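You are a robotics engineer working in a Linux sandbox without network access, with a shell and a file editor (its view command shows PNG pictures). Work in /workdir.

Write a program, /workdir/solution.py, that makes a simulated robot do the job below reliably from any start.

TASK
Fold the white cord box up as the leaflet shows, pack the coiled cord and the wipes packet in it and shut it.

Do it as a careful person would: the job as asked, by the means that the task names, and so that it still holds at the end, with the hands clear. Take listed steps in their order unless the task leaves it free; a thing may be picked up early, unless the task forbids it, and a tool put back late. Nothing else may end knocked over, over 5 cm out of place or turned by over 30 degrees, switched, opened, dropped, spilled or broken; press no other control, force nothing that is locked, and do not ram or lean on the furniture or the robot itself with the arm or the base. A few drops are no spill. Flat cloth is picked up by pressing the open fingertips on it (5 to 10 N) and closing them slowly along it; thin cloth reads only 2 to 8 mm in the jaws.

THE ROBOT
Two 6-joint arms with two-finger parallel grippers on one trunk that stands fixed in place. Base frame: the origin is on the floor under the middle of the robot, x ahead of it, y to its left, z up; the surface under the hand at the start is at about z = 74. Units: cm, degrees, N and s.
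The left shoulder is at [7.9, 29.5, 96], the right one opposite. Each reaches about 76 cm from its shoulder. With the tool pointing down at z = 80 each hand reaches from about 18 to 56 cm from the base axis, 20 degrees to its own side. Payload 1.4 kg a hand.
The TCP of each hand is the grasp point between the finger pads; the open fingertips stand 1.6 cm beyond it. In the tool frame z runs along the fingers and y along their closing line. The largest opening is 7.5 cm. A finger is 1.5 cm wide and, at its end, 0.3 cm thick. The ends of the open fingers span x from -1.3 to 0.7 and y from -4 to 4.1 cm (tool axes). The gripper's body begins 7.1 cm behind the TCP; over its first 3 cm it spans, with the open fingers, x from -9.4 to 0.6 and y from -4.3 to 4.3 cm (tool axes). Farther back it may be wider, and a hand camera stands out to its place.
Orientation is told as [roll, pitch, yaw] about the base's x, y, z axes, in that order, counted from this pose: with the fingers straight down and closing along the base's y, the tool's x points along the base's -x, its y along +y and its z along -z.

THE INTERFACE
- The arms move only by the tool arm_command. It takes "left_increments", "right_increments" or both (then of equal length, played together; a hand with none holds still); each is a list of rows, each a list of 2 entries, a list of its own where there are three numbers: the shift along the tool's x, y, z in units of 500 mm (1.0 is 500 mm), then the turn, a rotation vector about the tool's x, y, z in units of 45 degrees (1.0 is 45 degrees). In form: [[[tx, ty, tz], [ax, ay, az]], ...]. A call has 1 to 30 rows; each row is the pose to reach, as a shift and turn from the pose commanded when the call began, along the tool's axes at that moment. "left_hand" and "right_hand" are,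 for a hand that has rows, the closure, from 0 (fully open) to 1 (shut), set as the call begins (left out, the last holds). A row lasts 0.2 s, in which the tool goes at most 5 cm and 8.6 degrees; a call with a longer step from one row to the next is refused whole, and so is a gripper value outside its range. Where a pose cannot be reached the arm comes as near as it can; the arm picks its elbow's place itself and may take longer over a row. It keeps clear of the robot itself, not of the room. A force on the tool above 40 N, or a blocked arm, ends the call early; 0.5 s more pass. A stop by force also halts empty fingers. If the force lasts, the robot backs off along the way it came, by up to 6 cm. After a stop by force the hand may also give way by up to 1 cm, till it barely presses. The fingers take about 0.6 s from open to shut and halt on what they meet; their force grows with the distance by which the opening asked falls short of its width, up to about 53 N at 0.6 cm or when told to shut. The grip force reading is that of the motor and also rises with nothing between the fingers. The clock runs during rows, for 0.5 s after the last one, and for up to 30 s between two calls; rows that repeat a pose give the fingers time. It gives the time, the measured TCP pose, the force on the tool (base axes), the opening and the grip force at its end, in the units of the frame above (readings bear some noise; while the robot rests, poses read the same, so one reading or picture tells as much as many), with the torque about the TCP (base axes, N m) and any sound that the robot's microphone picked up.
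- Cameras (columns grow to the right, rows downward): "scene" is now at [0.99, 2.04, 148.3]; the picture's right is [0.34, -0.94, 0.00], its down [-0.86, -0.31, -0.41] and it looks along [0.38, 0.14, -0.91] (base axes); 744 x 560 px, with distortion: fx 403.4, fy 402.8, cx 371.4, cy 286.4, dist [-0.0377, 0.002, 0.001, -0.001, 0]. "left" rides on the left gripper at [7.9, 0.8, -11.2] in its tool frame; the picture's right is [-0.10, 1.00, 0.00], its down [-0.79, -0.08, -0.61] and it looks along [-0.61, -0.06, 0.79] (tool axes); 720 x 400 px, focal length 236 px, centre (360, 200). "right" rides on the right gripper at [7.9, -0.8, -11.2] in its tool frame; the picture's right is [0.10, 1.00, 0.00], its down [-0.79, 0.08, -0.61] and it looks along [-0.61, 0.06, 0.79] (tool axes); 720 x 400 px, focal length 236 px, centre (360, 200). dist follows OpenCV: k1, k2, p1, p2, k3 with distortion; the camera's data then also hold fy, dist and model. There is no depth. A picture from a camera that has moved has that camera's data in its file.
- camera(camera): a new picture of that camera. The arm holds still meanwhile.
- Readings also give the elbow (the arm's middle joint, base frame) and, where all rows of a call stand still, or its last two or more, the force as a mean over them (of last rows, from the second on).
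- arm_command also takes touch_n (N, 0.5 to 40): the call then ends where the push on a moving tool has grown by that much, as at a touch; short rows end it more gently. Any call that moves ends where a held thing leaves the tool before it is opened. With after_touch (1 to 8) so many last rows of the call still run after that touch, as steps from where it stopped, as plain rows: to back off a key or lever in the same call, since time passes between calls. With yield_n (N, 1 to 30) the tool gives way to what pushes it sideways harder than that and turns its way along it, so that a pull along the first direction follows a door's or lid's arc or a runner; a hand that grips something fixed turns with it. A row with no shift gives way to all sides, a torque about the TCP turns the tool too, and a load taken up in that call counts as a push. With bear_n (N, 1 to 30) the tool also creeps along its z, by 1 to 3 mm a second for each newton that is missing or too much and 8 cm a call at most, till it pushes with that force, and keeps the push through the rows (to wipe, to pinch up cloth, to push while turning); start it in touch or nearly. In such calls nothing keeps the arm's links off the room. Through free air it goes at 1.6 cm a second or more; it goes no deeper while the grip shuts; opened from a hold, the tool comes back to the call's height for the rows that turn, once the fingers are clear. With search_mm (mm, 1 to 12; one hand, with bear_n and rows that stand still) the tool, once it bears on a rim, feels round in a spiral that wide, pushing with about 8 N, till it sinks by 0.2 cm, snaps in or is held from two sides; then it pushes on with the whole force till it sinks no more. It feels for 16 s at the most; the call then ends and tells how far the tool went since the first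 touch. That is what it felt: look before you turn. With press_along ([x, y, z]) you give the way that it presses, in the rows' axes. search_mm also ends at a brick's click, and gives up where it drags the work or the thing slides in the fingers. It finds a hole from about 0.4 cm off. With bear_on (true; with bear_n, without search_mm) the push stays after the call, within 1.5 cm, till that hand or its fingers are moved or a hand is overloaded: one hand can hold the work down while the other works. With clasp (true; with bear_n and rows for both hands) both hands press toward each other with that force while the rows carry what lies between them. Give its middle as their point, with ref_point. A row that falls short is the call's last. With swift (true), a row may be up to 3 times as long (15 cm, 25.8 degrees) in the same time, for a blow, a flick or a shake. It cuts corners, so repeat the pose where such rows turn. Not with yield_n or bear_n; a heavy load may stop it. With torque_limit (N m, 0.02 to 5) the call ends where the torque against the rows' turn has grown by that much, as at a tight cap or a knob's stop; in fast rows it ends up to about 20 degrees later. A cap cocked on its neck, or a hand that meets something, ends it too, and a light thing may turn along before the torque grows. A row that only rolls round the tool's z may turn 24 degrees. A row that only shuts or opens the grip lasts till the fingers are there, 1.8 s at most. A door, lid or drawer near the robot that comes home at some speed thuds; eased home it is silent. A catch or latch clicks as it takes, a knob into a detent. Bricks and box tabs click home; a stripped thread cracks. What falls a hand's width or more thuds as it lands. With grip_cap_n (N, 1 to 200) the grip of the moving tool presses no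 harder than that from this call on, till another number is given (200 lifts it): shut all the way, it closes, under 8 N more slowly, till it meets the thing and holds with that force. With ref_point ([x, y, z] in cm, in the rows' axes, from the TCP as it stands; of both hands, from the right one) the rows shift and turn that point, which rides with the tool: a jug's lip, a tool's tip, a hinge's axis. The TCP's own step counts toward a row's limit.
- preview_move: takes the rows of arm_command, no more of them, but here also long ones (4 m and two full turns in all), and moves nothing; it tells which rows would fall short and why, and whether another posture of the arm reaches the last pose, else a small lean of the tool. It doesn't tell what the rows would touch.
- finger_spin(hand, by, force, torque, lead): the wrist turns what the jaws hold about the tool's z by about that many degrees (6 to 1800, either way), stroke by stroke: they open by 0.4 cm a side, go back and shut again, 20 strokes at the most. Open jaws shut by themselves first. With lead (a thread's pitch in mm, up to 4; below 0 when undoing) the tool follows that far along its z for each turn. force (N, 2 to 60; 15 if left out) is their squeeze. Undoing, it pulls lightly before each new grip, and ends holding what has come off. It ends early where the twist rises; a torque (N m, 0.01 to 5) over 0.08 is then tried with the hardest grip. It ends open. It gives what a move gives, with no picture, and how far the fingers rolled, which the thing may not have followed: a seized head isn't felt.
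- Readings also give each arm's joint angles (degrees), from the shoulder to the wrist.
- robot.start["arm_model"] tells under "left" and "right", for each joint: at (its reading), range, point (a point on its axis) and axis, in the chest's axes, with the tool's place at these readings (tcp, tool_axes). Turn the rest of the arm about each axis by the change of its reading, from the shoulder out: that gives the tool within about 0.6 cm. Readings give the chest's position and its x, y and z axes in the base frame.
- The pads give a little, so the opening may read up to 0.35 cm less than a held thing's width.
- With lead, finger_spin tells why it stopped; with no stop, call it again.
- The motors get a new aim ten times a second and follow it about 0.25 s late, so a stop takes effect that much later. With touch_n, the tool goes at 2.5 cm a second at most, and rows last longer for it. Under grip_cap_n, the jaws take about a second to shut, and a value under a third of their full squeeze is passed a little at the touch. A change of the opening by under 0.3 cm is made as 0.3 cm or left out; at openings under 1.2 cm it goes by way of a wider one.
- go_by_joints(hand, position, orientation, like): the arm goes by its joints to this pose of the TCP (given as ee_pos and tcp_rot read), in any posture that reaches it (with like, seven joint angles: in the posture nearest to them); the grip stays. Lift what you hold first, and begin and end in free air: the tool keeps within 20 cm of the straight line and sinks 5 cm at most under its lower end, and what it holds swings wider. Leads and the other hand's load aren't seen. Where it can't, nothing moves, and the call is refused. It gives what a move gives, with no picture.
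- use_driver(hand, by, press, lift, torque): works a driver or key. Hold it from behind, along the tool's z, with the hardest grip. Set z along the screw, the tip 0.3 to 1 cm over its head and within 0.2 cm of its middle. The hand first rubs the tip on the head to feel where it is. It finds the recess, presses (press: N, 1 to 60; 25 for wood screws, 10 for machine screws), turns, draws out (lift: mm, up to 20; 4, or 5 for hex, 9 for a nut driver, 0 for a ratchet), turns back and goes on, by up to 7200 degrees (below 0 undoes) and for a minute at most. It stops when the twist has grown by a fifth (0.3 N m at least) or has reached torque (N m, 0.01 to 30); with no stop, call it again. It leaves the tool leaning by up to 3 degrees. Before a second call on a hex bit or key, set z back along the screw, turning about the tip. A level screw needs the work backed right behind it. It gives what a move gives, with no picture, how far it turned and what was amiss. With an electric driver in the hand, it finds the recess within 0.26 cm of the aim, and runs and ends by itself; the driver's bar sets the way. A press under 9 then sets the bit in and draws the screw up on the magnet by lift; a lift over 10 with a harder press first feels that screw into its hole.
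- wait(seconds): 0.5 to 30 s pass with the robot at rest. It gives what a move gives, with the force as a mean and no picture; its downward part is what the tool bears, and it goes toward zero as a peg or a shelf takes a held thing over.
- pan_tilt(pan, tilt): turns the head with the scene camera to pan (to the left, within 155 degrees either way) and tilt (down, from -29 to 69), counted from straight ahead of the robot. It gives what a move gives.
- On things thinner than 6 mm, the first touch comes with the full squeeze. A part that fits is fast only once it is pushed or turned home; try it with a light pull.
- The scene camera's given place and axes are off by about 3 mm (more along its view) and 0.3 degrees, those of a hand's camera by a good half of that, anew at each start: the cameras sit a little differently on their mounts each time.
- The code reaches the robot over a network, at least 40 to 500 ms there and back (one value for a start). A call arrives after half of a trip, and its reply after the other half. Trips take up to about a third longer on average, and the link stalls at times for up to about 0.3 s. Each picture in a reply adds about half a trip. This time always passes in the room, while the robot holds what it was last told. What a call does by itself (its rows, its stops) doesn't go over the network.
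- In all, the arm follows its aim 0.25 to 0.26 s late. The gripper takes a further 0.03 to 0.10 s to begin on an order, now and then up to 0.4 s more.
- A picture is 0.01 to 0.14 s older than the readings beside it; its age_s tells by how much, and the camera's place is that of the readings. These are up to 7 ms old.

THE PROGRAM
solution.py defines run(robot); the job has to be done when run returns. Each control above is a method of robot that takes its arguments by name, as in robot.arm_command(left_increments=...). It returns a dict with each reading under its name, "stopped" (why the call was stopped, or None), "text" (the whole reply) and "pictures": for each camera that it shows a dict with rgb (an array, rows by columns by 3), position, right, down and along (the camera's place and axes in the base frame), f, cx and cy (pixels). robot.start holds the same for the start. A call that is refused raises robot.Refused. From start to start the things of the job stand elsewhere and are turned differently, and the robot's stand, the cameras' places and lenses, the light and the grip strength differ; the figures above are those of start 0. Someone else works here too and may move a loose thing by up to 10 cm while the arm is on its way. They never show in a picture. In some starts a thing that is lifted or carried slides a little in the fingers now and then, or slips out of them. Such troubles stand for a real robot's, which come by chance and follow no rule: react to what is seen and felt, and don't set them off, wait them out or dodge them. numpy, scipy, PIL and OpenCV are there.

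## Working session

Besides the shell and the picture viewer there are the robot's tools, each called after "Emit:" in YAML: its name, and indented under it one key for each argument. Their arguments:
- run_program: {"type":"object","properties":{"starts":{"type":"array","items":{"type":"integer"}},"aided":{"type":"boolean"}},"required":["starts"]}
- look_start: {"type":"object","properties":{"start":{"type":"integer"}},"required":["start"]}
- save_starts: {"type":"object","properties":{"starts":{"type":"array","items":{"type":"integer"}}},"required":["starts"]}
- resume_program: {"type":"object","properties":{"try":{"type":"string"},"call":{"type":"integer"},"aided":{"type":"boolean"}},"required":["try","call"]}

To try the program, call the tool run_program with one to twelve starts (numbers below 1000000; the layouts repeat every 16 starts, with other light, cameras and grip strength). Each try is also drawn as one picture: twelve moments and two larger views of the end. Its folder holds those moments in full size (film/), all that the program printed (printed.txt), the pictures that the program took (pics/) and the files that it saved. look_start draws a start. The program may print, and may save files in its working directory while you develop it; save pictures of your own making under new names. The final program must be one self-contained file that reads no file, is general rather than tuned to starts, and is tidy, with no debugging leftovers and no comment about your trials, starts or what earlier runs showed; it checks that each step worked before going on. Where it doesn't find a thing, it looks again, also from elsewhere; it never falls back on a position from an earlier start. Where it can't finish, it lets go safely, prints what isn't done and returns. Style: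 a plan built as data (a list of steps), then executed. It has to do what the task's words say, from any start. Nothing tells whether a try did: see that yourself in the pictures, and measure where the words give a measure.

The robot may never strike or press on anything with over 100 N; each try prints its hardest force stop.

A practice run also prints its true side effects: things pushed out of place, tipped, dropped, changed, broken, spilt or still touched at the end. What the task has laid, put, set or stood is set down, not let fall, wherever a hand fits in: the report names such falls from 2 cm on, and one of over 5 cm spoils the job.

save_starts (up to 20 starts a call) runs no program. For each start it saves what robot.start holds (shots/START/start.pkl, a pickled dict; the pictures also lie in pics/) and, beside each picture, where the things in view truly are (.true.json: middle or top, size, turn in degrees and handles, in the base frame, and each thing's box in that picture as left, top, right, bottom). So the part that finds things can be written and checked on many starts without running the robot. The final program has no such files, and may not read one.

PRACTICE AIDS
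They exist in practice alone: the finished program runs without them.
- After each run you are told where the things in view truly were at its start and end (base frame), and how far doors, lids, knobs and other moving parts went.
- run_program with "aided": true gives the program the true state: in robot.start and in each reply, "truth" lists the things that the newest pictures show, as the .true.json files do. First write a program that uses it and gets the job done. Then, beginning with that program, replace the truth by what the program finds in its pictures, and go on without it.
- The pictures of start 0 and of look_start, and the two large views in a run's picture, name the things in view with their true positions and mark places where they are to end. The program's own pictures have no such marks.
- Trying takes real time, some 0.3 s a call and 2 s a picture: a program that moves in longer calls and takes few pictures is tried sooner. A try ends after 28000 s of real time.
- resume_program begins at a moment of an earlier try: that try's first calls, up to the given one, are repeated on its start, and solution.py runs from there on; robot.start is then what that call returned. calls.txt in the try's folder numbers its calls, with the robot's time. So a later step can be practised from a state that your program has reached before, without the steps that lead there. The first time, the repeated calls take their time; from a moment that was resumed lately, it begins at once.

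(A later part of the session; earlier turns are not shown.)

```bash
cd /workdir; ls; wc -l src/*.py; cat mk.sh; cat src/a_geom.py src/b_arm.py
```

```text
ba.py
ba2.py
body.py
err.py
err2.py
final.py
fits.pkl
head.py
kin.py
lib0.py
lib1.py
mk.sh
mock.py
mos.py
old
per.py
pics
reach.py
reach2.py
runs
shots
solution.py
src
start0
t1.py
t2.py
t3.py
v
vis.py
   97 src/a_geom.py
  153 src/b_arm.py
  116 src/c_card.py
  266 src/d_see.py
  166 src/e_rig.py
  171 src/f_job.py
  255 src/g_fold.py
  239 src/h_pack.py
   59 src/i_plan.py
  117 src/x_dev.py
 1639 total
# mk.sh final | mk.sh [checkpoint file] ; env STOP, MAXFAIL, EXP
cat src/[a-i]_*.py > final.py
if [ "$1" = final ]; then cp final.py solution.py; python3 -c "import solution"; exit; fi
cat final.py src/x_dev.py $EXP > solution.py
echo "STOP=${STOP:-100};MAXFAIL=${MAXFAIL:-4}" >> solution.py
python3 - "$1" <<'Q'
import sys,base64,zlib,pickle
f=sys.argv[1]
if f:
    b=open(f,'rb').read();print('resume at call',pickle.loads(b)['n'])
    open('solution.py','a').write('\nSTATE=%r\n'%base64.b64encode(zlib.compress(b)))
else: open('solution.py','a').write('\nSTATE=None\n')
Q
cd /tmp && python3 -c "import runpy;runpy.run_path('/workdir/solution.py')"
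"""Fold the cord box as its leaflet shows, pack the cord and the wipes, and shut it."""
import re
from itertools import chain, product, takewhile

import cv2
import numpy as np
from scipy.ndimage import map_coordinates
from scipy.optimize import least_squares
from scipy.spatial import ConvexHull
from scipy.spatial.transform import Rotation

HANDS = ("left", "right")
SIGN = {"left": 1, "right": -1}
TABLE_Z = 74.0
TIP = 1.65                                  # fingertips beyond the TCP, cm
DOWN = np.diag([-1.0, 1.0, -1.0])           # tool axes with the fingers straight down


class Failure(Exception):
    """A step could not be done."""


# ---------------------------------------------------------------- poses (4 x 4, cm)

def turn(axis, degrees):
    """Rotation matrix about an axis."""
    x, y, z = np.asarray(axis, float) / np.linalg.norm(axis)
    k = np.array([[0, -z, y], [z, 0, -x], [-y, x, 0]])
    a = np.radians(degrees)
    return np.eye(3) + np.sin(a) * k + (1 - np.cos(a)) * k @ k


def from_rotvec(degrees):
    size = np.linalg.norm(degrees)
    return turn(degrees, size) if size > 1e-9 else np.eye(3)


def to_rotvec(matrix):
    return np.degrees(cv2.Rodrigues(np.ascontiguousarray(matrix))[0].ravel()) if np.trace(matrix) < 2.99 \
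        else np.degrees([matrix[2, 1] - matrix[1, 2], matrix[0, 2] - matrix[2, 0], matrix[1, 0] - matrix[0, 1]]) / 2


def pose(position=(0, 0, 0), rotation=None):
    out = np.eye(4)
    out[:3, 3] = position
    if rotation is not None:
        out[:3, :3] = rotation
    return out


def small_pose(x):
    """Pose from a rotation vector (degrees) and a shift."""
    return pose(x[3:6], from_rotvec(x[:3]))


def flat_pose(x, y, yaw, z=0.0):
    return pose((x, y, z), turn((0, 0, 1), yaw))


def up(height):
    return pose((0, 0, height))


def heading(a):
    """Degrees by which a pose's first axis is turned about the vertical."""
    return np.degrees(np.arctan2(a[1, 0], a[0, 0]))


def hinge_pose(point, axis, degrees):
    rotation = turn(axis, degrees)
    return pose(point - rotation @ point, rotation)


def inverse(a):
    return pose(-a[:3, :3].T @ a[:3, 3], a[:3, :3].T)


def apply(a, points):
    return np.asarray(points, float) @ a[:3, :3].T + a[:3, 3]


def rpy(roll, pitch, yaw):
    return Rotation.from_euler("xyz", [roll, pitch, yaw], degrees=True).as_matrix() @ DOWN


def close_to(a, b, distance, degrees):
    gap = inverse(a) @ b
    return np.linalg.norm(gap[:2, 3]) < distance and abs(heading(gap)) < degrees


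def between(a, b, step, swing):
    """Poses from a (left out) to b, at most step cm and swing degrees apart."""
    spin = to_rotvec(a[:3, :3].T @ b[:3, :3])
    shift = b[:3, 3] - a[:3, 3]
    n = max(1, int(np.ceil(max(np.linalg.norm(shift) / step, np.linalg.norm(spin) / swing) - 1e-6)))
    return [pose(a[:3, 3] + shift * i / n, a[:3, :3] @ from_rotvec(spin * i / n)) for i in range(1, n + 1)]


# ---------------------------------------------------------------- one arm

JOINTS = [0, 1, 3, 4, 5, 6]                 # the readings' joints that really move
FRICTION = np.array([0.40, 1.25, 0.85, 0.70, 0.62, 0.65])   # degrees a joint trails its command
STIFFNESS = np.array([80.0, 80.0, 80.0, 10.0, 10.0, 10.0])  # N m a radian
TRAIL_BIAS = np.array([0.0, 0.0, -0.2, 0.0, 0.0, 0.0])
# Prior spread of: joint offsets (6), base turn and shift (6), tool turn and shift (6), backlash (6)
ERROR_SPREAD = np.array([2, 3, 3, 3, 3, 3, .7, 1.2, .7, 1.5, 1, 1, 1.5, .5, 2, .25, .25, .25, .25, .05, .05, .1, .1, .15])


class Arm:
    """Kinematics of one arm, and the learned difference between its readings and its true pose."""

    def __init__(self, side, start):
        model = start["arm_model"][side]
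        chest = pose(start["chest position"], np.array(start["chest axes"], float).T)
        self.side = side
        self.zero = np.array(model["at"], float)[JOINTS]
        self.limits = np.array(model["range"], float)[JOINTS]
        self.points = apply(chest, np.array(model["point"])[JOINTS])
        self.axes = np.array(model["axis"], float)[JOINTS] @ chest[:3, :3].T
        self.axes /= np.linalg.norm(self.axes, axis=1)[:, None]
        self.home = chest @ pose(model["tcp"], Rotation.from_matrix(np.array(model["tool_axes"]).T).as_matrix())
        self.cross = np.array([[[0, -z, y], [z, 0, -x], [-y, x, 0]] for x, y, z in self.axes])
        self.cross2 = self.cross @ self.cross
        self.error = np.zeros(len(ERROR_SPREAD))
        self.to_fingers = np.eye(4)         # from the tool as its camera implies it to the real fingers
        self.sightings = []
        self.play = np.zeros(6)             # the side, -1 to 1, from which each joint came
        self.lead = np.zeros(6)             # how far each joint's command is ahead of its aim
        self.push = np.zeros(3)             # the force that the fingertips are to exert
        self.q = None
        self.read(start)
        self.command = self.reading
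        self.aim = self.q.copy()

    def read(self, reply):
        self.reading = pose(reply[self.side + "_ee_pos"], rpy(*reply[self.side + "_tcp_rot"]))
        q = self.solve(self.reading, np.array(reply[self.side + "_joint angles"], float)[JOINTS], margin=-9)[0]
        self.moved = np.zeros(6) if self.q is None else q - self.q
        self.play = np.clip(self.play + self.moved / 0.3, -1, 1)
        self.q = q
        self.width = reply[self.side + "_gripper_width"]
        self.force = np.array(reply[self.side + "_ft_force"], float)

    def chain(self, q):
        """The nominal tool pose, and each joint's point and axis."""
        angles = np.radians(q - self.zero)
        turns = np.eye(3) + np.sin(angles)[:, None, None] * self.cross + (1 - np.cos(angles))[:, None, None] * self.cross2
        rotation, shift, points, axes = np.eye(3), np.zeros(3), [], []
        for point, axis, step in zip(self.points, self.axes, turns):
            points.append(rotation @ point + shift)
            axes.append(rotation @ axis)
            rotation = rotation @ step
            shift = points[-1] - rotation @ point
        return pose(shift, rotation) @ self.home, np.array(points), np.array(axes)

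    def solve(self, target, seed, margin=2.5):
        """Joint angles for a nominal pose, and by how much (cm) they miss it."""
        q = np.array(seed, float)
        for _ in range(40):
            tool, points, axes = self.chain(q)
            gap = np.r_[target[:3, 3] - tool[:3, 3], 0.2 * to_rotvec(target[:3, :3] @ tool[:3, :3].T)]
            if np.linalg.norm(gap) < 2e-3:
                break
            jacobian = np.r_[np.radians(np.cross(axes, tool[:3, 3] - points).T), 0.2 * axes.T]
            step = np.linalg.solve(jacobian.T @ jacobian + 1e-4 * np.eye(6), jacobian.T @ gap)
            moved = np.clip(q + step * min(1, 25 / np.abs(step).max()), self.limits[:, 0] + margin, self.limits[:, 1] - margin)
            if np.abs(moved - q).max() < 1e-3:
                break
            q = moved
        return q, np.linalg.norm(gap)

    def base_error(self, error):
        return pose(self.points[0]) @ small_pose(error[6:12]) @ pose(-self.points[0])

    def seen_pose(self, q, play, error):
        return self.base_error(error) @ self.chain(q + error[:6] - error[18:] * play)[0] @ small_pose(error[12:18])

    def true_pose(self):
        return self.seen_pose(self.q, self.play, self.error) @ self.to_fingers

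    def joints_for(self, target, seed):
        """Joint readings at which the real fingers are at the target (backlash aside), and the miss."""
        nominal = inverse(self.base_error(self.error)) @ target @ inverse(small_pose(self.error[12:18]) @ self.to_fingers)
        offset = self.error[:6]
        self.limits += offset[:, None]
        q, miss = self.solve(nominal, seed + offset)
        self.limits -= offset[:, None]
        return q - offset, miss

    def learn(self):
        """Fit the error model to all sightings: (joints, play, seen tool pose, weight matrix)."""
        def misfit(x):
            error = x * ERROR_SPREAD
            rows = [x]
            for q, play, seen, weight in self.sightings:
                gap = inverse(seen) @ self.seen_pose(q, play, error)
                rows.append(weight @ np.r_[to_rotvec(gap[:3, :3]), gap[:3, 3]])
            return np.concatenate(rows)
        fit = least_squares(misfit, self.error / ERROR_SPREAD, loss="soft_l1", f_scale=2.0, max_nfev=12)
        self.error = fit.x * ERROR_SPREAD

    def commands(self, path, pushes):
        """Nominal poses to command so that the real fingers follow the path and push, soft joints and all."""
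        out = []
        for target, self.push in zip(path, pushes):
            q, miss = self.joints_for(target, self.aim)
            if miss > 0.25:
                raise Failure("the %s arm cannot reach %s" % (self.side, np.round(target[:3, 3], 1)))
            self.lead = np.clip(self.lead + (q - self.aim) * FRICTION / 0.15, -FRICTION, FRICTION)
            self.aim = q
            out.append(self.command_now())
        return out

    def give(self):
        """Degrees that each joint gives way for each newton at the fingertips."""
        tool, points, axes = self.chain(self.aim)
        return np.degrees(np.cross(axes, apply(tool, (0, 0, TIP)) - points) / 100 / STIFFNESS[:, None])

    def command_now(self):
        self.sent = self.aim + self.lead + self.error[18:] * np.clip(self.lead / FRICTION, -1, 1) + self.give() @ self.push
        return self.chain(np.clip(self.sent + TRAIL_BIAS, self.limits[:, 0] + 0.7, self.limits[:, 1] - 0.7))[0]

    def tip_stiffness(self):
        """Force at the fingertips for each cm that they are pushed aside."""
        tool, points, axes = self.chain(self.aim)
        levers = np.cross(axes, apply(tool, (0, 0, TIP)) - points)
        return np.linalg.inv(levers.T @ (levers / STIFFNESS[:, None]) / 100)

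    def adapt(self, limit):
        """Tell the load on the fingertips from the joints' friction, and aim anew with it."""
        give, ahead = self.give(), self.sent - self.q
        load = np.clip(give @ self.push, ahead - FRICTION, ahead + FRICTION)
        load = np.where(self.moved * np.sign(self.lead) > 0.1, ahead - np.sign(self.lead) * FRICTION, load)
        push = np.linalg.lstsq(give / FRICTION[:, None], load / FRICTION, rcond=None)[0]
        rest = np.clip(load - give @ push, -FRICTION, FRICTION)
        self.push = push * min(1, limit / (np.linalg.norm(push) + 1e-9))
        gap = self.aim + self.error[18:] * self.play - self.q
        self.lead = np.sign(np.where(np.abs(gap) > 0.06, gap, self.lead)) * FRICTION + 0.9 * rest
        return self.command_now()

    def correct(self):
        """The next command that takes the joints from where they stick to their aim."""
        gap = self.aim + self.error[18:] * self.play - self.q
        for j in range(6):
            if abs(gap[j]) > 0.06:
                same_way = gap[j] * self.lead[j] > 0
                self.lead[j] = self.lead[j] + gap[j] if same_way else np.sign(gap[j]) * FRICTION[j] * 0.95
        self.lead = np.clip(self.lead, -2.5 * FRICTION, 2.5 * FRICTION)
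        return self.command_now()
```

```bash
cd /workdir; cat src/c_card.py src/d_see.py
```

```text
# ---------------------------------------------------------------- the card
# Box frame: origin on the table under the middle of the floor panel; u toward the lid, v to the left, w up.

CARD = 0.3


def mirrored(half):
    return half + [(u, -v) for u, v in reversed(half)]


def make_panels():
    """name: (parent, hinge point, hinge axis, outline while flat)"""
    panels = {
        "floor": (None, (0, 0), (1, 0), mirrored([(6.23, 8.42), (-6.27, 8.42)])),
        "front wall": ("floor", (-6.27, 0), (0, 1), mirrored([(-6.27, 8.55), (-11.0, 8.55)])),
        "wall top": ("front wall", (-11.0, 0), (0, 1), mirrored([(-11.0, 8.15), (-11.68, 8.15)])),
        "inner wall": ("wall top", (-11.68, 0), (0, 1), mirrored(
            [(-11.68, 8.15), (-16.13, 7.9), (-16.13, 6.25), (-16.43, 6.1), (-16.43, 3.1), (-16.13, 2.95)])),
        "back wall": ("floor", (6.23, 0), (0, -1), mirrored([(10.92, 8.42), (6.23, 8.42)])),
        "lid": ("back wall", (10.92, 0), (0, -1), mirrored([(22.5, 7.95), (10.92, 7.95)])),
        "lid flap": ("lid", (22.5, 0), (0, -1), mirrored([(26.55, 6.33), (22.5, 7.53)])),
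    }
    for side, s in SIGN.items():
        def outline(points):
            return [(u, s * v) for u, v in points][::s]
        panels[side + " side"] = ("floor", (0, s * 8.42), (s, 0), outline(
            [(5.9, 8.42), (5.9, 13.12), (-5.92, 13.12), (-5.92, 8.42)]))
        panels[side + " front ear"] = (side + " side", (-5.92, 0), (0, 1), outline(
            [(-5.92, 8.7), (-5.92, 12.96), (-9.75, 12.96), (-11.85, 11.92), (-11.85, 8.7)]))
        panels[side + " back ear"] = (side + " side", (5.9, 0), (0, -1), outline(
            [(11.54, 8.7), (11.54, 11.93), (9.45, 12.96), (5.9, 12.96), (5.9, 8.7)]))
        panels[side + " lid wing"] = ("lid", (0, s * 7.95), (s, 0), outline(
            [(22.0, 7.95), (20.52, 11.9), (16.15, 11.9), (14.3, 11.05), (12.55, 9.75), (11.85, 8.7), (11.65, 7.95)]))
    return panels


PANELS = make_panels()


def panel_poses(angles):
    """Where each panel is in the box frame at these fold angles (degrees; left out: flat)."""
    poses = {}
    for name, (parent, point, axis, _) in PANELS.items():
        poses[name] = np.eye(4) if parent is None else \
            poses[parent] @ hinge_pose(np.array([*point, CARD / 2]), (*axis, 0), angles.get(name, 0.0))
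    return poses


def panel_rims(spacing=0.45):
    """For each panel, points along its outline, their outward normals, and which of them lie on a cut edge."""
    outlines = {name: np.array(panel[3], np.float32) for name, panel in PANELS.items()}
    rims = {}
    for name, outline in outlines.items():
        rows = []
        for a, b in zip(outline, np.roll(outline, -1, axis=0)):
            length = float(np.linalg.norm(b - a))
            along = (b - a) / length
            normal = np.array([along[1], -along[0]])
            for s in np.arange(0.3, length - 0.25, spacing):
                beyond = tuple(float(x) for x in a + along * s + 0.1 * normal)
                cut = all(cv2.pointPolygonTest(other, beyond, False) < 0 for other in outlines.values())
                rows.append([*(a + along * s), 0, *normal, 0, cut])
        rows = np.array(rows, float)
        rims[name] = rows[:, :3], rows[:, 3:6], rows[:, 6] > 0
    return rims


RIMS = panel_rims()
HULLS = {name: ConvexHull(panel[3]).equations for name, panel in PANELS.items()}


def panel_corners(box, angles):
    """Each panel's corners in the room."""
    return [apply(box @ place, [(u, v, CARD / 2) for u, v in PANELS[name][3]]) for name, place in panel_poses(angles).items()]


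def crossings(poses, eye, points):
    """For each panel, where the rays from the eye through the points meet it (1: at the point; inf: nowhere)."""
    out = {}
    for name, place in poses.items():
        start, ends = apply(inverse(place), eye), apply(inverse(place), points)
        share = (CARD / 2 - start[2]) / (ends[:, 2] - start[2] + 1e-9)
        hits = start[:2] + (ends[:, :2] - start[:2]) * share[:, None]
        inside = (hits @ HULLS[name][:, :2].T + HULLS[name][:, 2] < 0.05).all(axis=1)
        out[name] = np.where(inside & (share > 0), share, np.inf)
    return out


class Outline:
    """The edges that an eye sees from white card to the mat, or to the dark cut edge of a panel that stands before it."""

    def __init__(self, box, angles, eye, names=PANELS):
        poses, eye = panel_poses(angles), apply(inverse(box), eye)
        self.parts, ridges = {}, []
        for name in names:
            (points, normals, cut), local_eye = RIMS[name], apply(inverse(poses[name]), eye)
            face = CARD * (local_eye[2] > CARD / 2)
            sight = local_eye - points
            sight /= np.linalg.norm(sight, axis=1)[:, None]
            within = apply(poses[name], points - 0.2 * normals + (0, 0, face))
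            hidden = np.min([share for other, share in crossings(poses, eye, within).items() if other != name], axis=0) < 1
            beside = points + (0, 0, face) + normals * (0.35 / np.maximum(np.abs(sight[:, 2]), 0.04))[:, None]
            behind = np.min(list(crossings(poses, eye, apply(poses[name], beside)).values()), axis=0)
            ridge = np.isfinite(behind) & (behind > 1.02) & cut & ((sight * normals).sum(axis=1) > 0.6)
            keep = ~hidden & (ridge | np.isinf(behind) & (np.abs(sight[:, 2]) > 0.2))
            points = points + np.outer(np.where(ridge, CARD - face, face), (0, 0, 1))
            dark = np.where(ridge[:, None], (0, 0, 2 * face / CARD - 1), normals)
            self.parts[name] = np.array([(points + 0.05 * shift)[keep] for shift in (0, np.cross(normals, (0, 0, 1)), dark)])
            ridges.append(ridge[keep])
        self.ridge = np.concatenate(ridges)

    def points(self, box, angles):
        """In the room: the edge points, a second point along the edge for each, and a third on its dark side."""
        poses = panel_poses(angles)
        return np.concatenate([apply(box @ poses[name], part) for name, part in self.parts.items()], axis=1)


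# ---------------------------------------------------------------- pictures

CELL = 0.4                                  # cm, of the map of the table
MAP = np.stack(np.meshgrid(np.arange(0, 90, CELL), np.arange(-60, 70, CELL), [TABLE_Z], indexing="ij"), -1)[:, :, 0]
CORD_RADIUS, CORD_WALL = 3.8, 1.6           # of the coil's middle line, and its thickness
WIPES_SIZE = np.array([7.0, 4.2, 1.7])


def on_map(polygons):
    """Which cells of the map these polygons cover."""
    covered = np.zeros(MAP.shape[:2], np.uint8)
    for polygon in polygons:
        cells = (np.asarray(polygon)[:, 1::-1] - MAP[0, 0, 1::-1]) / CELL
        cv2.fillPoly(covered, [np.round(cells * 16).astype(np.int32)], 1, shift=4)
    return covered > 0


def look_up(cells, points):
    """A map's values at these points."""
    return map_coordinates(cells, np.moveaxis((points[..., :2] - MAP[0, 0, :2]) / CELL, -1, 0), order=1, mode="nearest")


def distance_to(cells):
    return cv2.distanceTransform((~cells).astype(np.uint8), cv2.DIST_L2, 5) * CELL


def blobs(mask):
    """The connected parts of a mask, largest first."""
    _, labels, stats, _ = cv2.connectedComponentsWithStats(mask.astype(np.uint8))
    return (labels == 1 + i for i in np.argsort(-stats[1:, cv2.CC_STAT_AREA]))


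class View:
    """A picture, its camera, and what its pixels look like beside the brown of the mat."""

    def __init__(self, picture):
        axes = np.array([picture["right"], picture["down"], picture["along"]], float).T
        self.pose = pose(picture["position"], Rotation.from_matrix(axes).as_matrix())
        self.focal = np.array([picture["f"], picture.get("fy", picture["f"])], float)
        self.centre = np.array([picture["cx"], picture["cy"]], float)
        self.dist = np.array(picture.get("dist", np.zeros(5)), float)
        image = np.asarray(picture["rgb"], np.float32) + 2
        smooth = cv2.GaussianBlur(image, (0, 0), 0.8)
        self.size = np.array(image.shape[1::-1])
        brown = self.find_brown(smooth)
        self.grey = (image[..., 1:] / brown[1:]).mean(axis=2)
        red, green, blue = (smooth / brown).transpose(2, 0, 1)
        bright, cold, greenish = (red + green + blue) / 3, np.log(blue / red), np.log(green / red)
        self.mat = (cold < 0.18) & (bright > 0.25) & (bright < 1.55)
        self.white = (cold > 0.15) & (cold < 0.6) & (bright > 1.1)
        self.teal = (greenish > 0.55) & (cold - greenish < 0.33) & (green > 0.6)
        self.blue = (cold > 0.8) & (cold - greenish > 0.42) & (blue > 0.6)

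    def find_brown(self, image):
        """The colour of the warmest tenth of what lies in front of the robot."""
        pixels = self.project(MAP[(MAP[..., 0] > 20) & (MAP[..., 0] < 60) & (np.abs(MAP[..., 1] - 10) < 30)])
        columns, rows = np.round(pixels[self.inside(pixels)]).astype(int).T
        if len(rows) < 50:
            raise Failure("the camera does not face the table")
        colours = image[rows, columns]
        warmth = np.log(colours[:, 0] / colours[:, 2]) * (colours[:, 0] > 60)
        return np.median(colours[np.abs(warmth - np.percentile(warmth, 92)) < 0.08], axis=0)

    def distort(self, x, y):
        k1, k2, p1, p2, k3 = self.dist
        r = np.minimum(x * x + y * y, 4.0)
        gain = 1 + r * (k1 + r * (k2 + r * k3))
        return x * gain + 2 * p1 * x * y + p2 * (r + 2 * x * x), y * gain + p1 * (r + 2 * y * y) + 2 * p2 * x * y

    def project(self, points, camera=None):
        local = apply(inverse(self.pose if camera is None else camera), points)
        depth = np.maximum(local[..., 2], 0.5)
        return np.stack(self.distort(local[..., 0] / depth, local[..., 1] / depth), -1) * self.focal + self.centre

    def shadow(self, points):
        """The points of the table that these points hide."""
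        eye = self.pose[:3, 3]
        return eye + (points - eye) * ((TABLE_Z - eye[2]) / np.minimum(points[:, 2] - eye[2], -1))[:, None]

    def sample(self, image, pixels):
        return map_coordinates(image.view(np.uint8) if image.dtype == bool else image,
                               [pixels[..., 1], pixels[..., 0]], output=np.float32, order=1)

    def from_above(self, image, height=0.0):
        """An image laid out on the map, as if all that it shows were this high over the table."""
        return self.sample(image, self.project(MAP + (0, 0, height)))

    def inside(self, pixels):
        return ((pixels > 1) & (pixels < self.size - 2)).all(axis=-1)

    def find_edges(self, pixels, normals, ridge, reach):
        """Along each normal, the nearby step from white to the mat or to a dark ridge: (offset in pixels, found)."""
        offsets = np.arange(-reach - 5, reach + 5.01, 0.5)
        line = pixels[:, None] + normals[:, None] * offsets[None, :, None]
        grey, white, mat = self.sample(self.grey, line), self.sample(self.white, line) > 0.5, self.sample(self.mat, line) > 0.5
        beyond = np.where(ridge[:, None], reach < 7, mat[:, 16:-4])
        drop = (grey[:, 8:-12] - grey[:, 12:-8]) * white[:, 5:-15] * beyond * self.inside(line)[:, 10:-10]
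        best = drop.argmax(axis=1)
        rows = np.arange(len(best))
        window = best[:, None] + np.arange(5, 16)
        slope = np.maximum(-np.diff(grey[rows[:, None], window], axis=1), 0) ** 2 + 1e-9
        offset = (slope * (offsets[window[:, :-1]] + 0.25)).sum(axis=1) / slope.sum(axis=1)
        return offset, drop[rows, best] > np.where(ridge, 0.3, 0.2)


def edge_normals(drawn):
    pixels, along, outside = drawn
    along = along - pixels
    normals = np.c_[along[:, 1], -along[:, 0]] / (np.linalg.norm(along, axis=1)[:, None] + 1e-9)
    return normals * np.sign(((outside - pixels) * normals).sum(axis=1))[:, None]


def fit_edges(view, draw, ridge, spread, reaches):
    """Fit parameters x (prior: 0 +- spread) so that the pixels draw(x) lie on the card's edges; gives x and its covariance."""
    x = np.zeros(len(spread))
    for reach in reaches:
        drawn = draw(x)
        normals = edge_normals(drawn)
        offsets, found = view.find_edges(drawn[0], normals, ridge, reach)
        slopes = 50 * np.array([((draw(x + nudge)[0] - drawn[0]) * normals).sum(axis=1)[found] for nudge in np.diag(spread / 50)]).T
        offsets, step = offsets[found], np.zeros(len(x))
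        for noise in max(0.5, reach / 4) * np.array([3, 2, 1.5, 1, 1, 1]):
            weights = 1 / (noise ** 2 + (offsets - slopes @ step) ** 2)
            covariance = np.linalg.inv(slopes.T @ (slopes * weights[:, None]) + np.eye(len(x)))
            step = covariance @ (slopes.T @ (weights * offsets) - x / spread)
        x = x + step * spread
    return x, covariance * np.outer(spread, spread)


def support(view, drawn, ridge):
    """How many of the drawn edge points the picture bears out, and how many it belies."""
    normals = edge_normals(drawn)
    offset, found = view.find_edges(drawn[0], normals, ridge, 2)
    missing = (view.sample(view.mat, drawn[0] - 3 * normals) > 0.5) & (view.sample(view.mat, drawn[0] - 5 * normals) > 0.5)
    return int((found & (np.abs(offset) < 1.3)).sum()), int((missing & ~found).sum())


def track_box(view, box, angles):
    """Refine the box's pose and the angles of its folds: (score, pose, angles), or None if the picture belies them."""
    names = list(angles)
    spread = np.array([1.0, 1.0, 4.0] + [4.0] * len(names))
    for reaches in ((12, 6, 3), (3, 2)):
        outline = Outline(box, angles, view.pose[:3, 3])

        def state(x):
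            return box @ flat_pose(*x[:3]), {name: angles[name] + change for name, change in zip(names, x[3:])}
        x, covariance = fit_edges(view, lambda x: view.project(outline.points(*state(x))), outline.ridge, spread, reaches)
        box, angles = state(x)
    borne, belied = support(view, view.project(outline.points(box, angles)), outline.ridge)
    sure = (np.sqrt(np.diag(covariance)[:3]) < (0.1, 0.1, 0.6)).all()
    return (borne - 2 * belied, box, angles) if sure and borne > max(35, 6 * belied, 0.4 * len(outline.ridge)) else None


def best_of(tracks):
    return max(filter(None, tracks), key=lambda track: track[0], default=None)


def scan_fold(view, box, angles, name):
    """The angle of one fold that fits the picture best."""
    family = [name]
    for other, panel in PANELS.items():
        if panel[0] in family:
            family.append(other)

    def score(angle):
        tried = {**angles, name: angle}
        outline = Outline(box, tried, view.pose[:3, 3], family)
        if not len(outline.ridge):
            return 0
        borne, belied = support(view, view.project(outline.points(box, tried)), outline.ridge)
        return borne - belied
    tried = np.arange(-12, 103, 2)
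    return float(tried[np.argmax(np.convolve([score(angle) for angle in tried], (1, 2, 1), "same"))])


def camera_lift(view, blank):
    """How much higher the camera is than it is said to be, going by the known size of the flat blank."""
    outline = Outline(blank, {}, view.pose[:3, 3])
    return fit_edges(view, lambda x: view.project(outline.points(blank @ flat_pose(*x[:3]), {}), up(x[3]) @ view.pose),
                     outline.ridge, np.array([1, 1, 3, 0.6]), (3, 2, 2))[0][3]


def search_box(view, angles, near, yaws):
    """Look for the box all over the table. near: a place from which to reckon how it looks."""
    evidence = view.from_above(view.white) - view.from_above(view.mat)
    half = int(32 / CELL)
    evidence = np.pad(evidence, half)
    row, column = np.round((np.asarray(near) - MAP[0, 0, :2]) / CELL).astype(int)
    found = []
    for yaw in yaws:
        shape = on_map(view.shadow(corners) for corners in panel_corners(flat_pose(*MAP[row, column, :2], yaw, TABLE_Z), angles))
        pattern = np.pad(np.where(shape, 1.0, -3.0 * (distance_to(shape) < 1.5)), half)
        scores = cv2.matchTemplate(evidence, pattern[row:row + 2 * half + 1, column:column + 2 * half + 1].astype(np.float32), cv2.TM_CCORR)
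        scores[(MAP[..., 0] < 15) | (MAP[..., 0] > 62) | (np.abs(MAP[..., 1]) > 45)] = 0
        found.append((scores.max(), yaw, MAP[np.unravel_index(scores.argmax(), scores.shape)]))
    found.sort(key=lambda entry: -entry[0])
    return best_of(track_box(view, flat_pose(x, y, yaw, z), angles) for _, yaw, (x, y, z) in found[:3])


def find_cord(view, lift=0.0):
    """The coil's pose (first axis across its two plugs), or None. lift: the height of what it lies on."""
    teal = view.from_above(view.teal, lift + CORD_WALL / 2)
    cells = np.arange(-15, 16) * CELL
    ring = np.abs(np.hypot(*np.meshgrid(cells, cells)) - CORD_RADIUS) < CORD_WALL / 2
    share = cv2.filter2D(teal, -1, np.where(ring, 1.0, -0.5) / ring.sum(), borderType=cv2.BORDER_CONSTANT)
    if share.max() < 0.3:
        return None
    middle = MAP[np.unravel_index(share.argmax(), share.shape)]
    near = (np.linalg.norm(MAP - middle, axis=2) < CORD_RADIUS + CORD_WALL) & (teal > 0.2)
    points, weights = MAP[near][:, :2], np.sqrt(teal[near])
    centre = least_squares(lambda c: (np.linalg.norm(points - c, axis=1) - CORD_RADIUS) * weights, middle[:2]).x
    around = np.exp(2j * np.pi * np.arange(60) / 60)
    inside = np.c_[centre + 2.3 * np.c_[around.real, around.imag], np.full(60, TABLE_Z + lift + 0.6)]
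    plugs = np.clip(view.sample(view.grey * ~view.teal, view.project(inside)) - 1.1, 0, 0.6)
    return flat_pose(*centre, np.degrees(np.angle((plugs * around ** 2).sum())) / 2, TABLE_Z + lift)


def find_wipes(view, allowed, lift=0.0):
    """The packet's pose (first axis along it), or None. allowed: the cells of the map where it may lie."""
    blue = (view.from_above(view.blue, lift + 1) > 0.4) & allowed
    blob = next(blobs(distance_to(blue) < 1), None)
    if blob is None or (blob & blue).sum() * CELL ** 2 < 2.5:
        return None
    middle = MAP[blob & blue].mean(axis=0)
    around = view.project(middle + np.array([(x, y, z) for x in (-8, 8) for y in (-8, 8) for z in (0, 3)]))
    (left, top), (right, bottom) = np.maximum(around.min(axis=0), 0).astype(int), around.max(axis=0).astype(int)
    window = np.s_[top:bottom, left:right]
    evidence = cv2.resize((2.0 * view.blue[window] + 0.6 * view.white[window] - view.mat[window] + 0.15).astype(np.float32),
                          None, fx=2, fy=2)
    corners = np.array([(x, y, z) for x in (-0.5, 0.5) for y in (-0.5, 0.5) for z in (0, 1)]) * WIPES_SIZE

    def score(x):
        pixels = (view.project(apply(flat_pose(*x, TABLE_Z + lift), corners)) - (left, top)) * 2 + 0.5
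        mask = np.zeros(evidence.shape, np.uint8)
        cv2.fillConvexPoly(mask, cv2.convexHull(np.round(pixels * 16).astype(np.int32)), 1, shift=4)
        return float(evidence[mask > 0].sum())
    best = max(((middle[0] + dx, middle[1] + dy, yaw) for dx in (-1.5, 0, 1.5) for dy in (-1.5, 0, 1.5)
                for yaw in range(0, 180, 15)), key=score)
    for size in (1, 1, 0.5, 0.5, 0.25, 0.25, 0.12, 0.12, 0.06):
        best = max((np.add(best, np.multiply(move, (size, size, 12 * size))) for move in product((0, -1, 1), repeat=3)), key=score)
    return flat_pose(*best, TABLE_Z + lift)


def find_mat(view):
    """The cells of the map where bare mat is seen."""
    mat = ((view.from_above(view.mat) > 0.5) & (MAP[..., 0] > 15)).astype(np.uint8)
    mat = cv2.morphologyEx(cv2.morphologyEx(mat, cv2.MORPH_OPEN, np.ones((3, 3))), cv2.MORPH_CLOSE, np.ones((4, 4)))
    parts = [blob for blob in blobs(mat) if blob.sum() * CELL ** 2 > 60]
    if not parts:
        raise Failure("the mat is not to be seen")
    return np.any(parts, axis=0)


class Table:
    """The bounds of the mat, and how far ahead of the robot it is free."""

    def __init__(self, view, blank):
        mat = find_mat(view)
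        x, y = MAP[mat][:, :2].T
        self.near, self.right = np.percentile(x, 0.3), np.percentile(y, 0.3)
        clear = mat | (distance_to(on_map(panel_corners(blank, {}))) < 0.5)
        ends = np.where(clear, MAP[..., 0], 0).max(axis=0)
        self.far = np.percentile(ends[(MAP[0, :, 1] > -12) & (MAP[0, :, 1] < 25)], 5)
        self.cells = distance_to(on_map([cv2.convexHull(MAP[clear][:, :2].astype(np.float32))[:, 0]])) < 1
```

```bash
cd /workdir; cat src/e_rig.py src/f_job.py
```

```text
# ---------------------------------------------------------------- both arms and the cameras

def finger_pose(tip, rotation, offset=(0, 0, 0)):
    """Tool pose that puts the fingertips' middle (plus an offset in tool axes) at a point."""
    return pose(np.asarray(tip, float) - rotation @ (np.array([0, 0, TIP]) + offset), rotation)


class Spot:
    """A pose of the real fingers, and the force that they exert there."""

    def __init__(self, tool, push=(0, 0, 0)):
        self.pose = tool
        self.push = np.asarray(push, float)


class Rig:
    """Moves the real fingers to poses in the room, and takes pictures."""

    def __init__(self, robot):
        self.robot = robot
        self.arms = {side: Arm(side, robot.start) for side in HANDS}
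        self.target = {side: arm.true_pose() for side, arm in self.arms.items()}
        self.head = None
        self.camera_lift = 0.0
        self.clicks = 0
        self.carrying = False               # whether it matters when a held thing leaves the jaws

    def take(self, reply):
        for arm in self.arms.values():
            arm.read(reply)
        return self.listen(reply)

    def listen(self, reply):
        self.clicks += sum(line.count("click") for line in re.findall(r"heard.*", reply["text"]))
        return reply

    def wait(self, seconds):
        self.take(self.robot.wait(seconds=seconds))

    def start_over(self):
        """Aim from where the hands are, with no push."""
        for side, arm in self.arms.items():
            arm.aim, arm.lead, arm.push = arm.q.copy(), np.zeros(6), np.zeros(3)
            self.target[side] = arm.true_pose()

    def send(self, commands, grips=None, **options):
        """Play lists of nominal poses, one list a hand."""
        count = max(len(rows) for rows in commands.values())
        rows = {side: poses + poses[-1:] * (count - len(poses)) for side, poses in commands.items()}
        last = {side: self.arms[side].command for side in rows}
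        fine = {side: [] for side in rows}
        for i in range(count):
            parts = {side: between(last[side], rows[side][i], 4.8, 8.2) for side in rows}
            for side, part in parts.items():
                fine[side] += part + part[-1:] * (max(map(len, parts.values())) - len(part))
                last[side] = rows[side][i]
        while any(fine.values()):
            call = dict(options)
            for side, poses in fine.items():
                rows = [inverse(self.arms[side].command) @ row for row in poses[:30]]
                call[side + "_increments"] = [[(row[:3, 3] / 50).tolist(), (to_rotvec(row[:3, :3]) / 45).tolist()] for row in rows]
                if grips and side in grips:
                    call[side + "_hand"] = float(np.clip(1 - grips[side] / 7.5, 0, 1))
            reply = self.take(self.robot.arm_command(**call))
            for side, poses in fine.items():
                self.arms[side].command = poses[:30][-1]
            stopped = reply["stopped"] or next(iter(re.findall(r".*out of reach.*", reply["text"])), None)
            if not stopped:
                fine = {side: poses[30:] for side, poses in fine.items()}
                continue
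            fine = {side: fine.get(side, [self.arms[side].command]) for side in (HANDS if reply["stopped"] else fine)}
            for side in fine:
                self.arms[side].command = self.arms[side].reading
            if "left the tool" not in stopped or self.carrying:
                raise Failure("a move was cut short: " + stopped)
            row = int(re.search(r"row (\d+)", stopped).group(1))
            return self.send({side: poses[row - 1:] or poses[-1:] for side, poses in fine.items()}, grips, **options)

    def move(self, ways, grips=None, step=2.5, swing=6.0, rest=0, **options):
        """Take each hand through its list of spots. grips: opening in cm, set as the move begins."""
        commands = {}
        for side, way in ways.items():
            arm, last = self.arms[side], self.target[side]
            path, pushes = [], [arm.push]
            for spot in way:
                part = between(last, spot.pose, step, swing)
                part += part[-1:] * (int(np.linalg.norm(spot.push - pushes[-1]) / 3) + 1 - len(part))
                path += part
                pushes += list(np.linspace(pushes[-1], spot.push, len(part) + 1)[1:])
                last = spot.pose
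            commands[side] = arm.commands(path, pushes[1:])
            commands[side] += commands[side][-1:] * rest
            self.target[side] = last
        self.send(commands, grips, **options)

    def grip(self, side, opening, **options):
        """Open or shut the fingers, and wait till they have come to rest. Gives the opening reached."""
        arm = self.arms[side]
        for attempt in range(6):
            before = arm.width
            self.send({side: [arm.command] * 3}, {side: opening}, **options)
            if abs(arm.width - opening) < 0.35 or attempt and abs(arm.width - before) < 0.05:
                break
        return arm.width

    def settle(self, *sides, within=0.2):
        """In free air, nudge the joints till the fingertips are at their target."""
        for _ in range(5):
            off = [side for side in sides if np.linalg.norm(self.tip_error(side)) > within]
            if not off:
                break
            self.send({side: [self.arms[side].correct()] * 2 for side in off})

    def press_to(self, side, tool, opening, limit, within=0.2):
        """Take the fingertips to a pose against the card's spring, pushing as hard as it takes, up to a limit."""
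        arm = self.arms[side]
        self.move({side: [Spot(tool, arm.push)]}, {side: opening}, step=0.5)
        for _ in range(4):
            if np.linalg.norm(self.tip_error(side)) < within:
                break
            self.send({side: [arm.adapt(limit)] * 2})

    def tip_error(self, side):
        return apply(self.arms[side].true_pose(), (0, 0, TIP)) - apply(self.target[side], (0, 0, TIP))

    def scene_view(self, head):
        if head != self.head:
            self.take(self.robot.pan_tilt(pan=head[0], tilt=head[1]))
            self.wait(0.5)
            self.head = head
        view = View(self.listen(self.robot.camera(camera="scene"))["pictures"]["scene"])
        view.pose = up(self.camera_lift) @ view.pose
        return view

    def hand_view(self, side):
        self.wait(0.5)
        arm, view = self.arms[side], View(self.listen(self.robot.camera(camera=side))["pictures"][side])
        view.pose = arm.seen_pose(arm.q, arm.play, arm.error) @ inverse(arm.reading) @ view.pose
        return view

    def sight(self, side, box, angles):
        """Learn where a hand really is from its picture of the card. Tells if the picture served."""
        arm, view = self.arms[side], self.hand_view(side)
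        guess = arm.seen_pose(arm.q, arm.play, arm.error)
        mount, outline = inverse(guess) @ view.pose, Outline(box, angles, view.pose[:3, 3])
        points = outline.points(box, angles)
        points = points[:, view.inside(view.project(points[0])) & ~outline.ridge]
        ridge = np.zeros(points.shape[1], bool)

        def fit(start):
            def draw(x):
                return view.project(points, start @ small_pose(x) @ mount)
            x, covariance = fit_edges(view, draw, ridge, np.array([4, 4, 4, 1, 1, 1.0]), (30, 20, 10, 5, 3, 2, 2))
            return *support(view, draw(x), ridge), start @ small_pose(x), covariance
        if len(ridge) < 60:
            return False
        starts = product((0, -4, 4), (0, -4, 4), *[(0,)] * 4) if len(arm.sightings) < 2 else [np.zeros(6)]
        borne, belied, seen, covariance = max((fit(guess @ small_pose(start)) for start in starts), key=lambda f: f[0] - f[1])
        if borne < max(50, 8 * belied, 0.4 * len(ridge)):
            return False
        covariance = 4 * covariance + np.diag([0.12, 0.12, 0.12, 0.05, 0.05, 0.05]) ** 2
        arm.sightings.append((arm.q, arm.play, seen, np.linalg.cholesky(np.linalg.inv(covariance)).T))
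        arm.learn()
        return True


# ---------------------------------------------------------------- moving about the box
# Spots are written for the left hand, in a frame at the box whose first axis points away from the robot;
# for the right hand they are mirrored.

OTHER = {"left": "right", "right": "left"}
ASIDE = {side: pose((30, 35 * SIGN[side], 100), DOWN) for side in HANDS}
HEAD_TURNS = ((3, 60), (20, 65), (-14, 65))
FAR_CORNER = (-0.6, -0.17, 0)               # of the shut fingertips, in tool axes
NO_PUSH = (0, 0, 0)


def lean(roll=0, pitch=0, yaw=0):
    """Fingers down, then yawed, pitched (below 0: pointing ahead) and rolled (below 0: pointing inward)."""
    return turn((1, 0, 0), roll) @ turn((0, 1, 0), pitch) @ turn((0, 0, 1), yaw) @ DOWN


def mirror(side):
    return np.diag([1.0, SIGN[side], 1.0, 1.0])


def back(distance):
    """In tool axes, a step back along the fingers."""
    return pose((0, 0, -distance))


def polar(radius, degrees):
    return radius * np.array([np.cos(np.radians(degrees)), np.sin(np.radians(degrees))])


def steps(first, last, spacing):
    return np.linspace(first, last, int(np.ceil(abs(last - first) / spacing)) + 1)


def expect(condition, otherwise):
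    if not condition:
        raise Failure(otherwise)


class Hands:
    """Keeps track of the box, and moves the hands about it."""

    def __init__(self, robot):
        self.rig = Rig(robot)
        self.box = None
        self.angles = {}                    # of the folds made so far
        self.guesses = []                   # other angles that the step in hand may have left
        self.view = None

    def locate(self):
        """Find the box near where it was, else anywhere, else with the head turned."""
        for head in HEAD_TURNS:
            self.view = view = self.rig.scene_view(head)
            shapes = [{**self.angles, **guess} for guess in [{}] + self.guesses]
            if self.box is None:
                found = search_box(view, {}, (38, 5), range(-180, 180, 6))
            else:
                yaws = heading(self.box) + np.arange(-90, 91, 6)
                found = (best_of(track_box(view, self.box, shape) for shape in shapes)
                         or best_of(search_box(view, shape, self.box[:2, 3], yaws) for shape in shapes))
            if found:
                _, self.box, self.angles = found
                return
        raise Failure("the box is not to be seen")

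    def measure(self, name):
        """The angle of a fold in the last picture."""
        self.angles[name] = scan_fold(self.view, self.box, self.angles, name)
        return self.angles[name]

    def confirm(self, name, low, high):
        """With the hands aside, see that a fold rests between two angles."""
        self.aside()
        self.locate()
        angle = self.angles.get(name, 0)
        expect(low <= angle <= high or low <= self.measure(name) <= high, "the %s rests at %.0f degrees" % (name, angle))

    @property
    def frame(self):
        return self.box @ flat_pose(0, 0, -90 if "left back ear" in self.angles and heading(self.box) > 45 else 0)

    def spot(self, side, tip, rotation, push=NO_PUSH, offset=(0, 0, 0)):
        frame = self.frame @ mirror(side)
        return Spot(frame @ finger_pose(tip, rotation, offset) @ mirror(side), frame[:3, :3] @ push)

    def grip_at(self, side, tip, rotation):
        """The same, as a tool pose in the box frame."""
        return inverse(self.box) @ self.spot(side, tip, rotation).pose

    def go(self, side, *way, **options):
        """way: (tip, rotation[, push[, offset]]) for each spot."""
        self.rig.move({side: [self.spot(side, *spot) for spot in way]}, **options)

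    def follow(self, side, tools, **options):
        self.rig.move({side: [Spot(tool) for tool in tools]}, **options)

    def reachable(self, side, *tools):
        arm = self.rig.arms[side]
        return all(arm.joints_for(tool, arm.aim)[1] < 0.1 for tool in tools)

    def leant(self, side, tool, most):
        """The pose, leant about the fingertips toward the shoulder as far as it takes to reach it; or None."""
        tip = apply(tool, (0, 0, TIP))
        axis = np.cross(tip - self.rig.arms[side].points[0], (0, 0, 1))
        tools = (hinge_pose(tip, axis, angle) @ tool for angle in np.arange(0, most + 1, 2))
        return next((tool for tool in tools if self.reachable(side, tool)), None)

    def within_reach(self, side, tool):
        leant = self.leant(side, tool, 40)
        expect(leant is not None, "the %s arm cannot reach %s" % (side, np.round(tool[:3, 3])))
        return leant

    def first_reachable(self, side, angles, tools):
        """The first of these angles for which the hand can reach all of tools(angle)."""
        angle = next((angle for angle in angles if self.reachable(side, *tools(angle))), None)
        expect(angle is not None, "the %s arm cannot follow the fold" % side)
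        return angle

    def ease(self, side):
        if self.rig.arms[side].push.any():
            self.follow(side, [self.rig.target[side]])

    def rise(self, side, height=8):
        """Stop pushing and go straight up till the fingertips are this high over the table."""
        self.ease(side)
        missing = TABLE_Z + height - apply(self.rig.target[side], (0, 0, TIP))[2]
        if missing > 0.2:
            self.follow(side, [self.within_reach(side, up(missing) @ self.rig.target[side])], step=1.5)

    def withdraw(self, side, distance):
        """Stop pushing and draw the fingers back along themselves."""
        self.ease(side)
        self.follow(side, [self.within_reach(side, self.rig.target[side] @ back(distance))], step=1.5)

    def aside(self, *sides):
        """Take these hands, or both, out of the way and out of the picture."""
        sides = [side for side in sides or HANDS if not np.allclose(self.rig.target[side], ASIDE[side])]
        for side in sides:
            self.rise(side)
        if sides:
            self.rig.move({side: [Spot(ASIDE[side])] for side in sides}, step=4, swing=8)

    def approach(self, ways, opening):
        """Go by poses in the box frame, one list a hand, and see that the box has not been moved meanwhile."""
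        self.rig.move({side: [Spot(self.within_reach(side, self.box @ tool)) for tool in way] for side, way in ways.items()},
                      {side: opening for side in ways}, step=4, swing=8)
        before = self.box
        self.locate()
        expect(close_to(before, self.box, 1.5, 5), "the box has been moved")

    def hold(self, side, u, v, rotation, force):
        """Press the card to the table with the shut fingertips, and see where the box is then."""
        grip = self.grip_at(side, (u, v, 0.3), rotation)
        self.rise(side)
        self.approach({side: [up(7.7) @ grip]}, 0)
        tool = self.within_reach(side, self.box @ grip)
        self.follow(side, [self.within_reach(side, up(1.7) @ tool)])
        self.rig.move({side: [Spot(up(-0.1) @ tool), Spot(tool, (0, 0, -force))]}, step=0.5)
        self.locate()

    def take_wall(self, side, grip, opening, force):
        """Come down on a standing wall and pinch it. grip: the tool's pose in the box frame."""
        self.approach({side: [up(6) @ grip]}, opening)
        self.follow(side, [self.box @ grip])
        self.rig.settle(side)
        self.rig.grip(side, 0, grip_cap_n=force)
        self.check_pinch(side, "wall")

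    def check_pinch(self, side, name):
        expect(0.08 < self.rig.arms[side].width < 1.5, "the %s is not between the fingers" % name)
```

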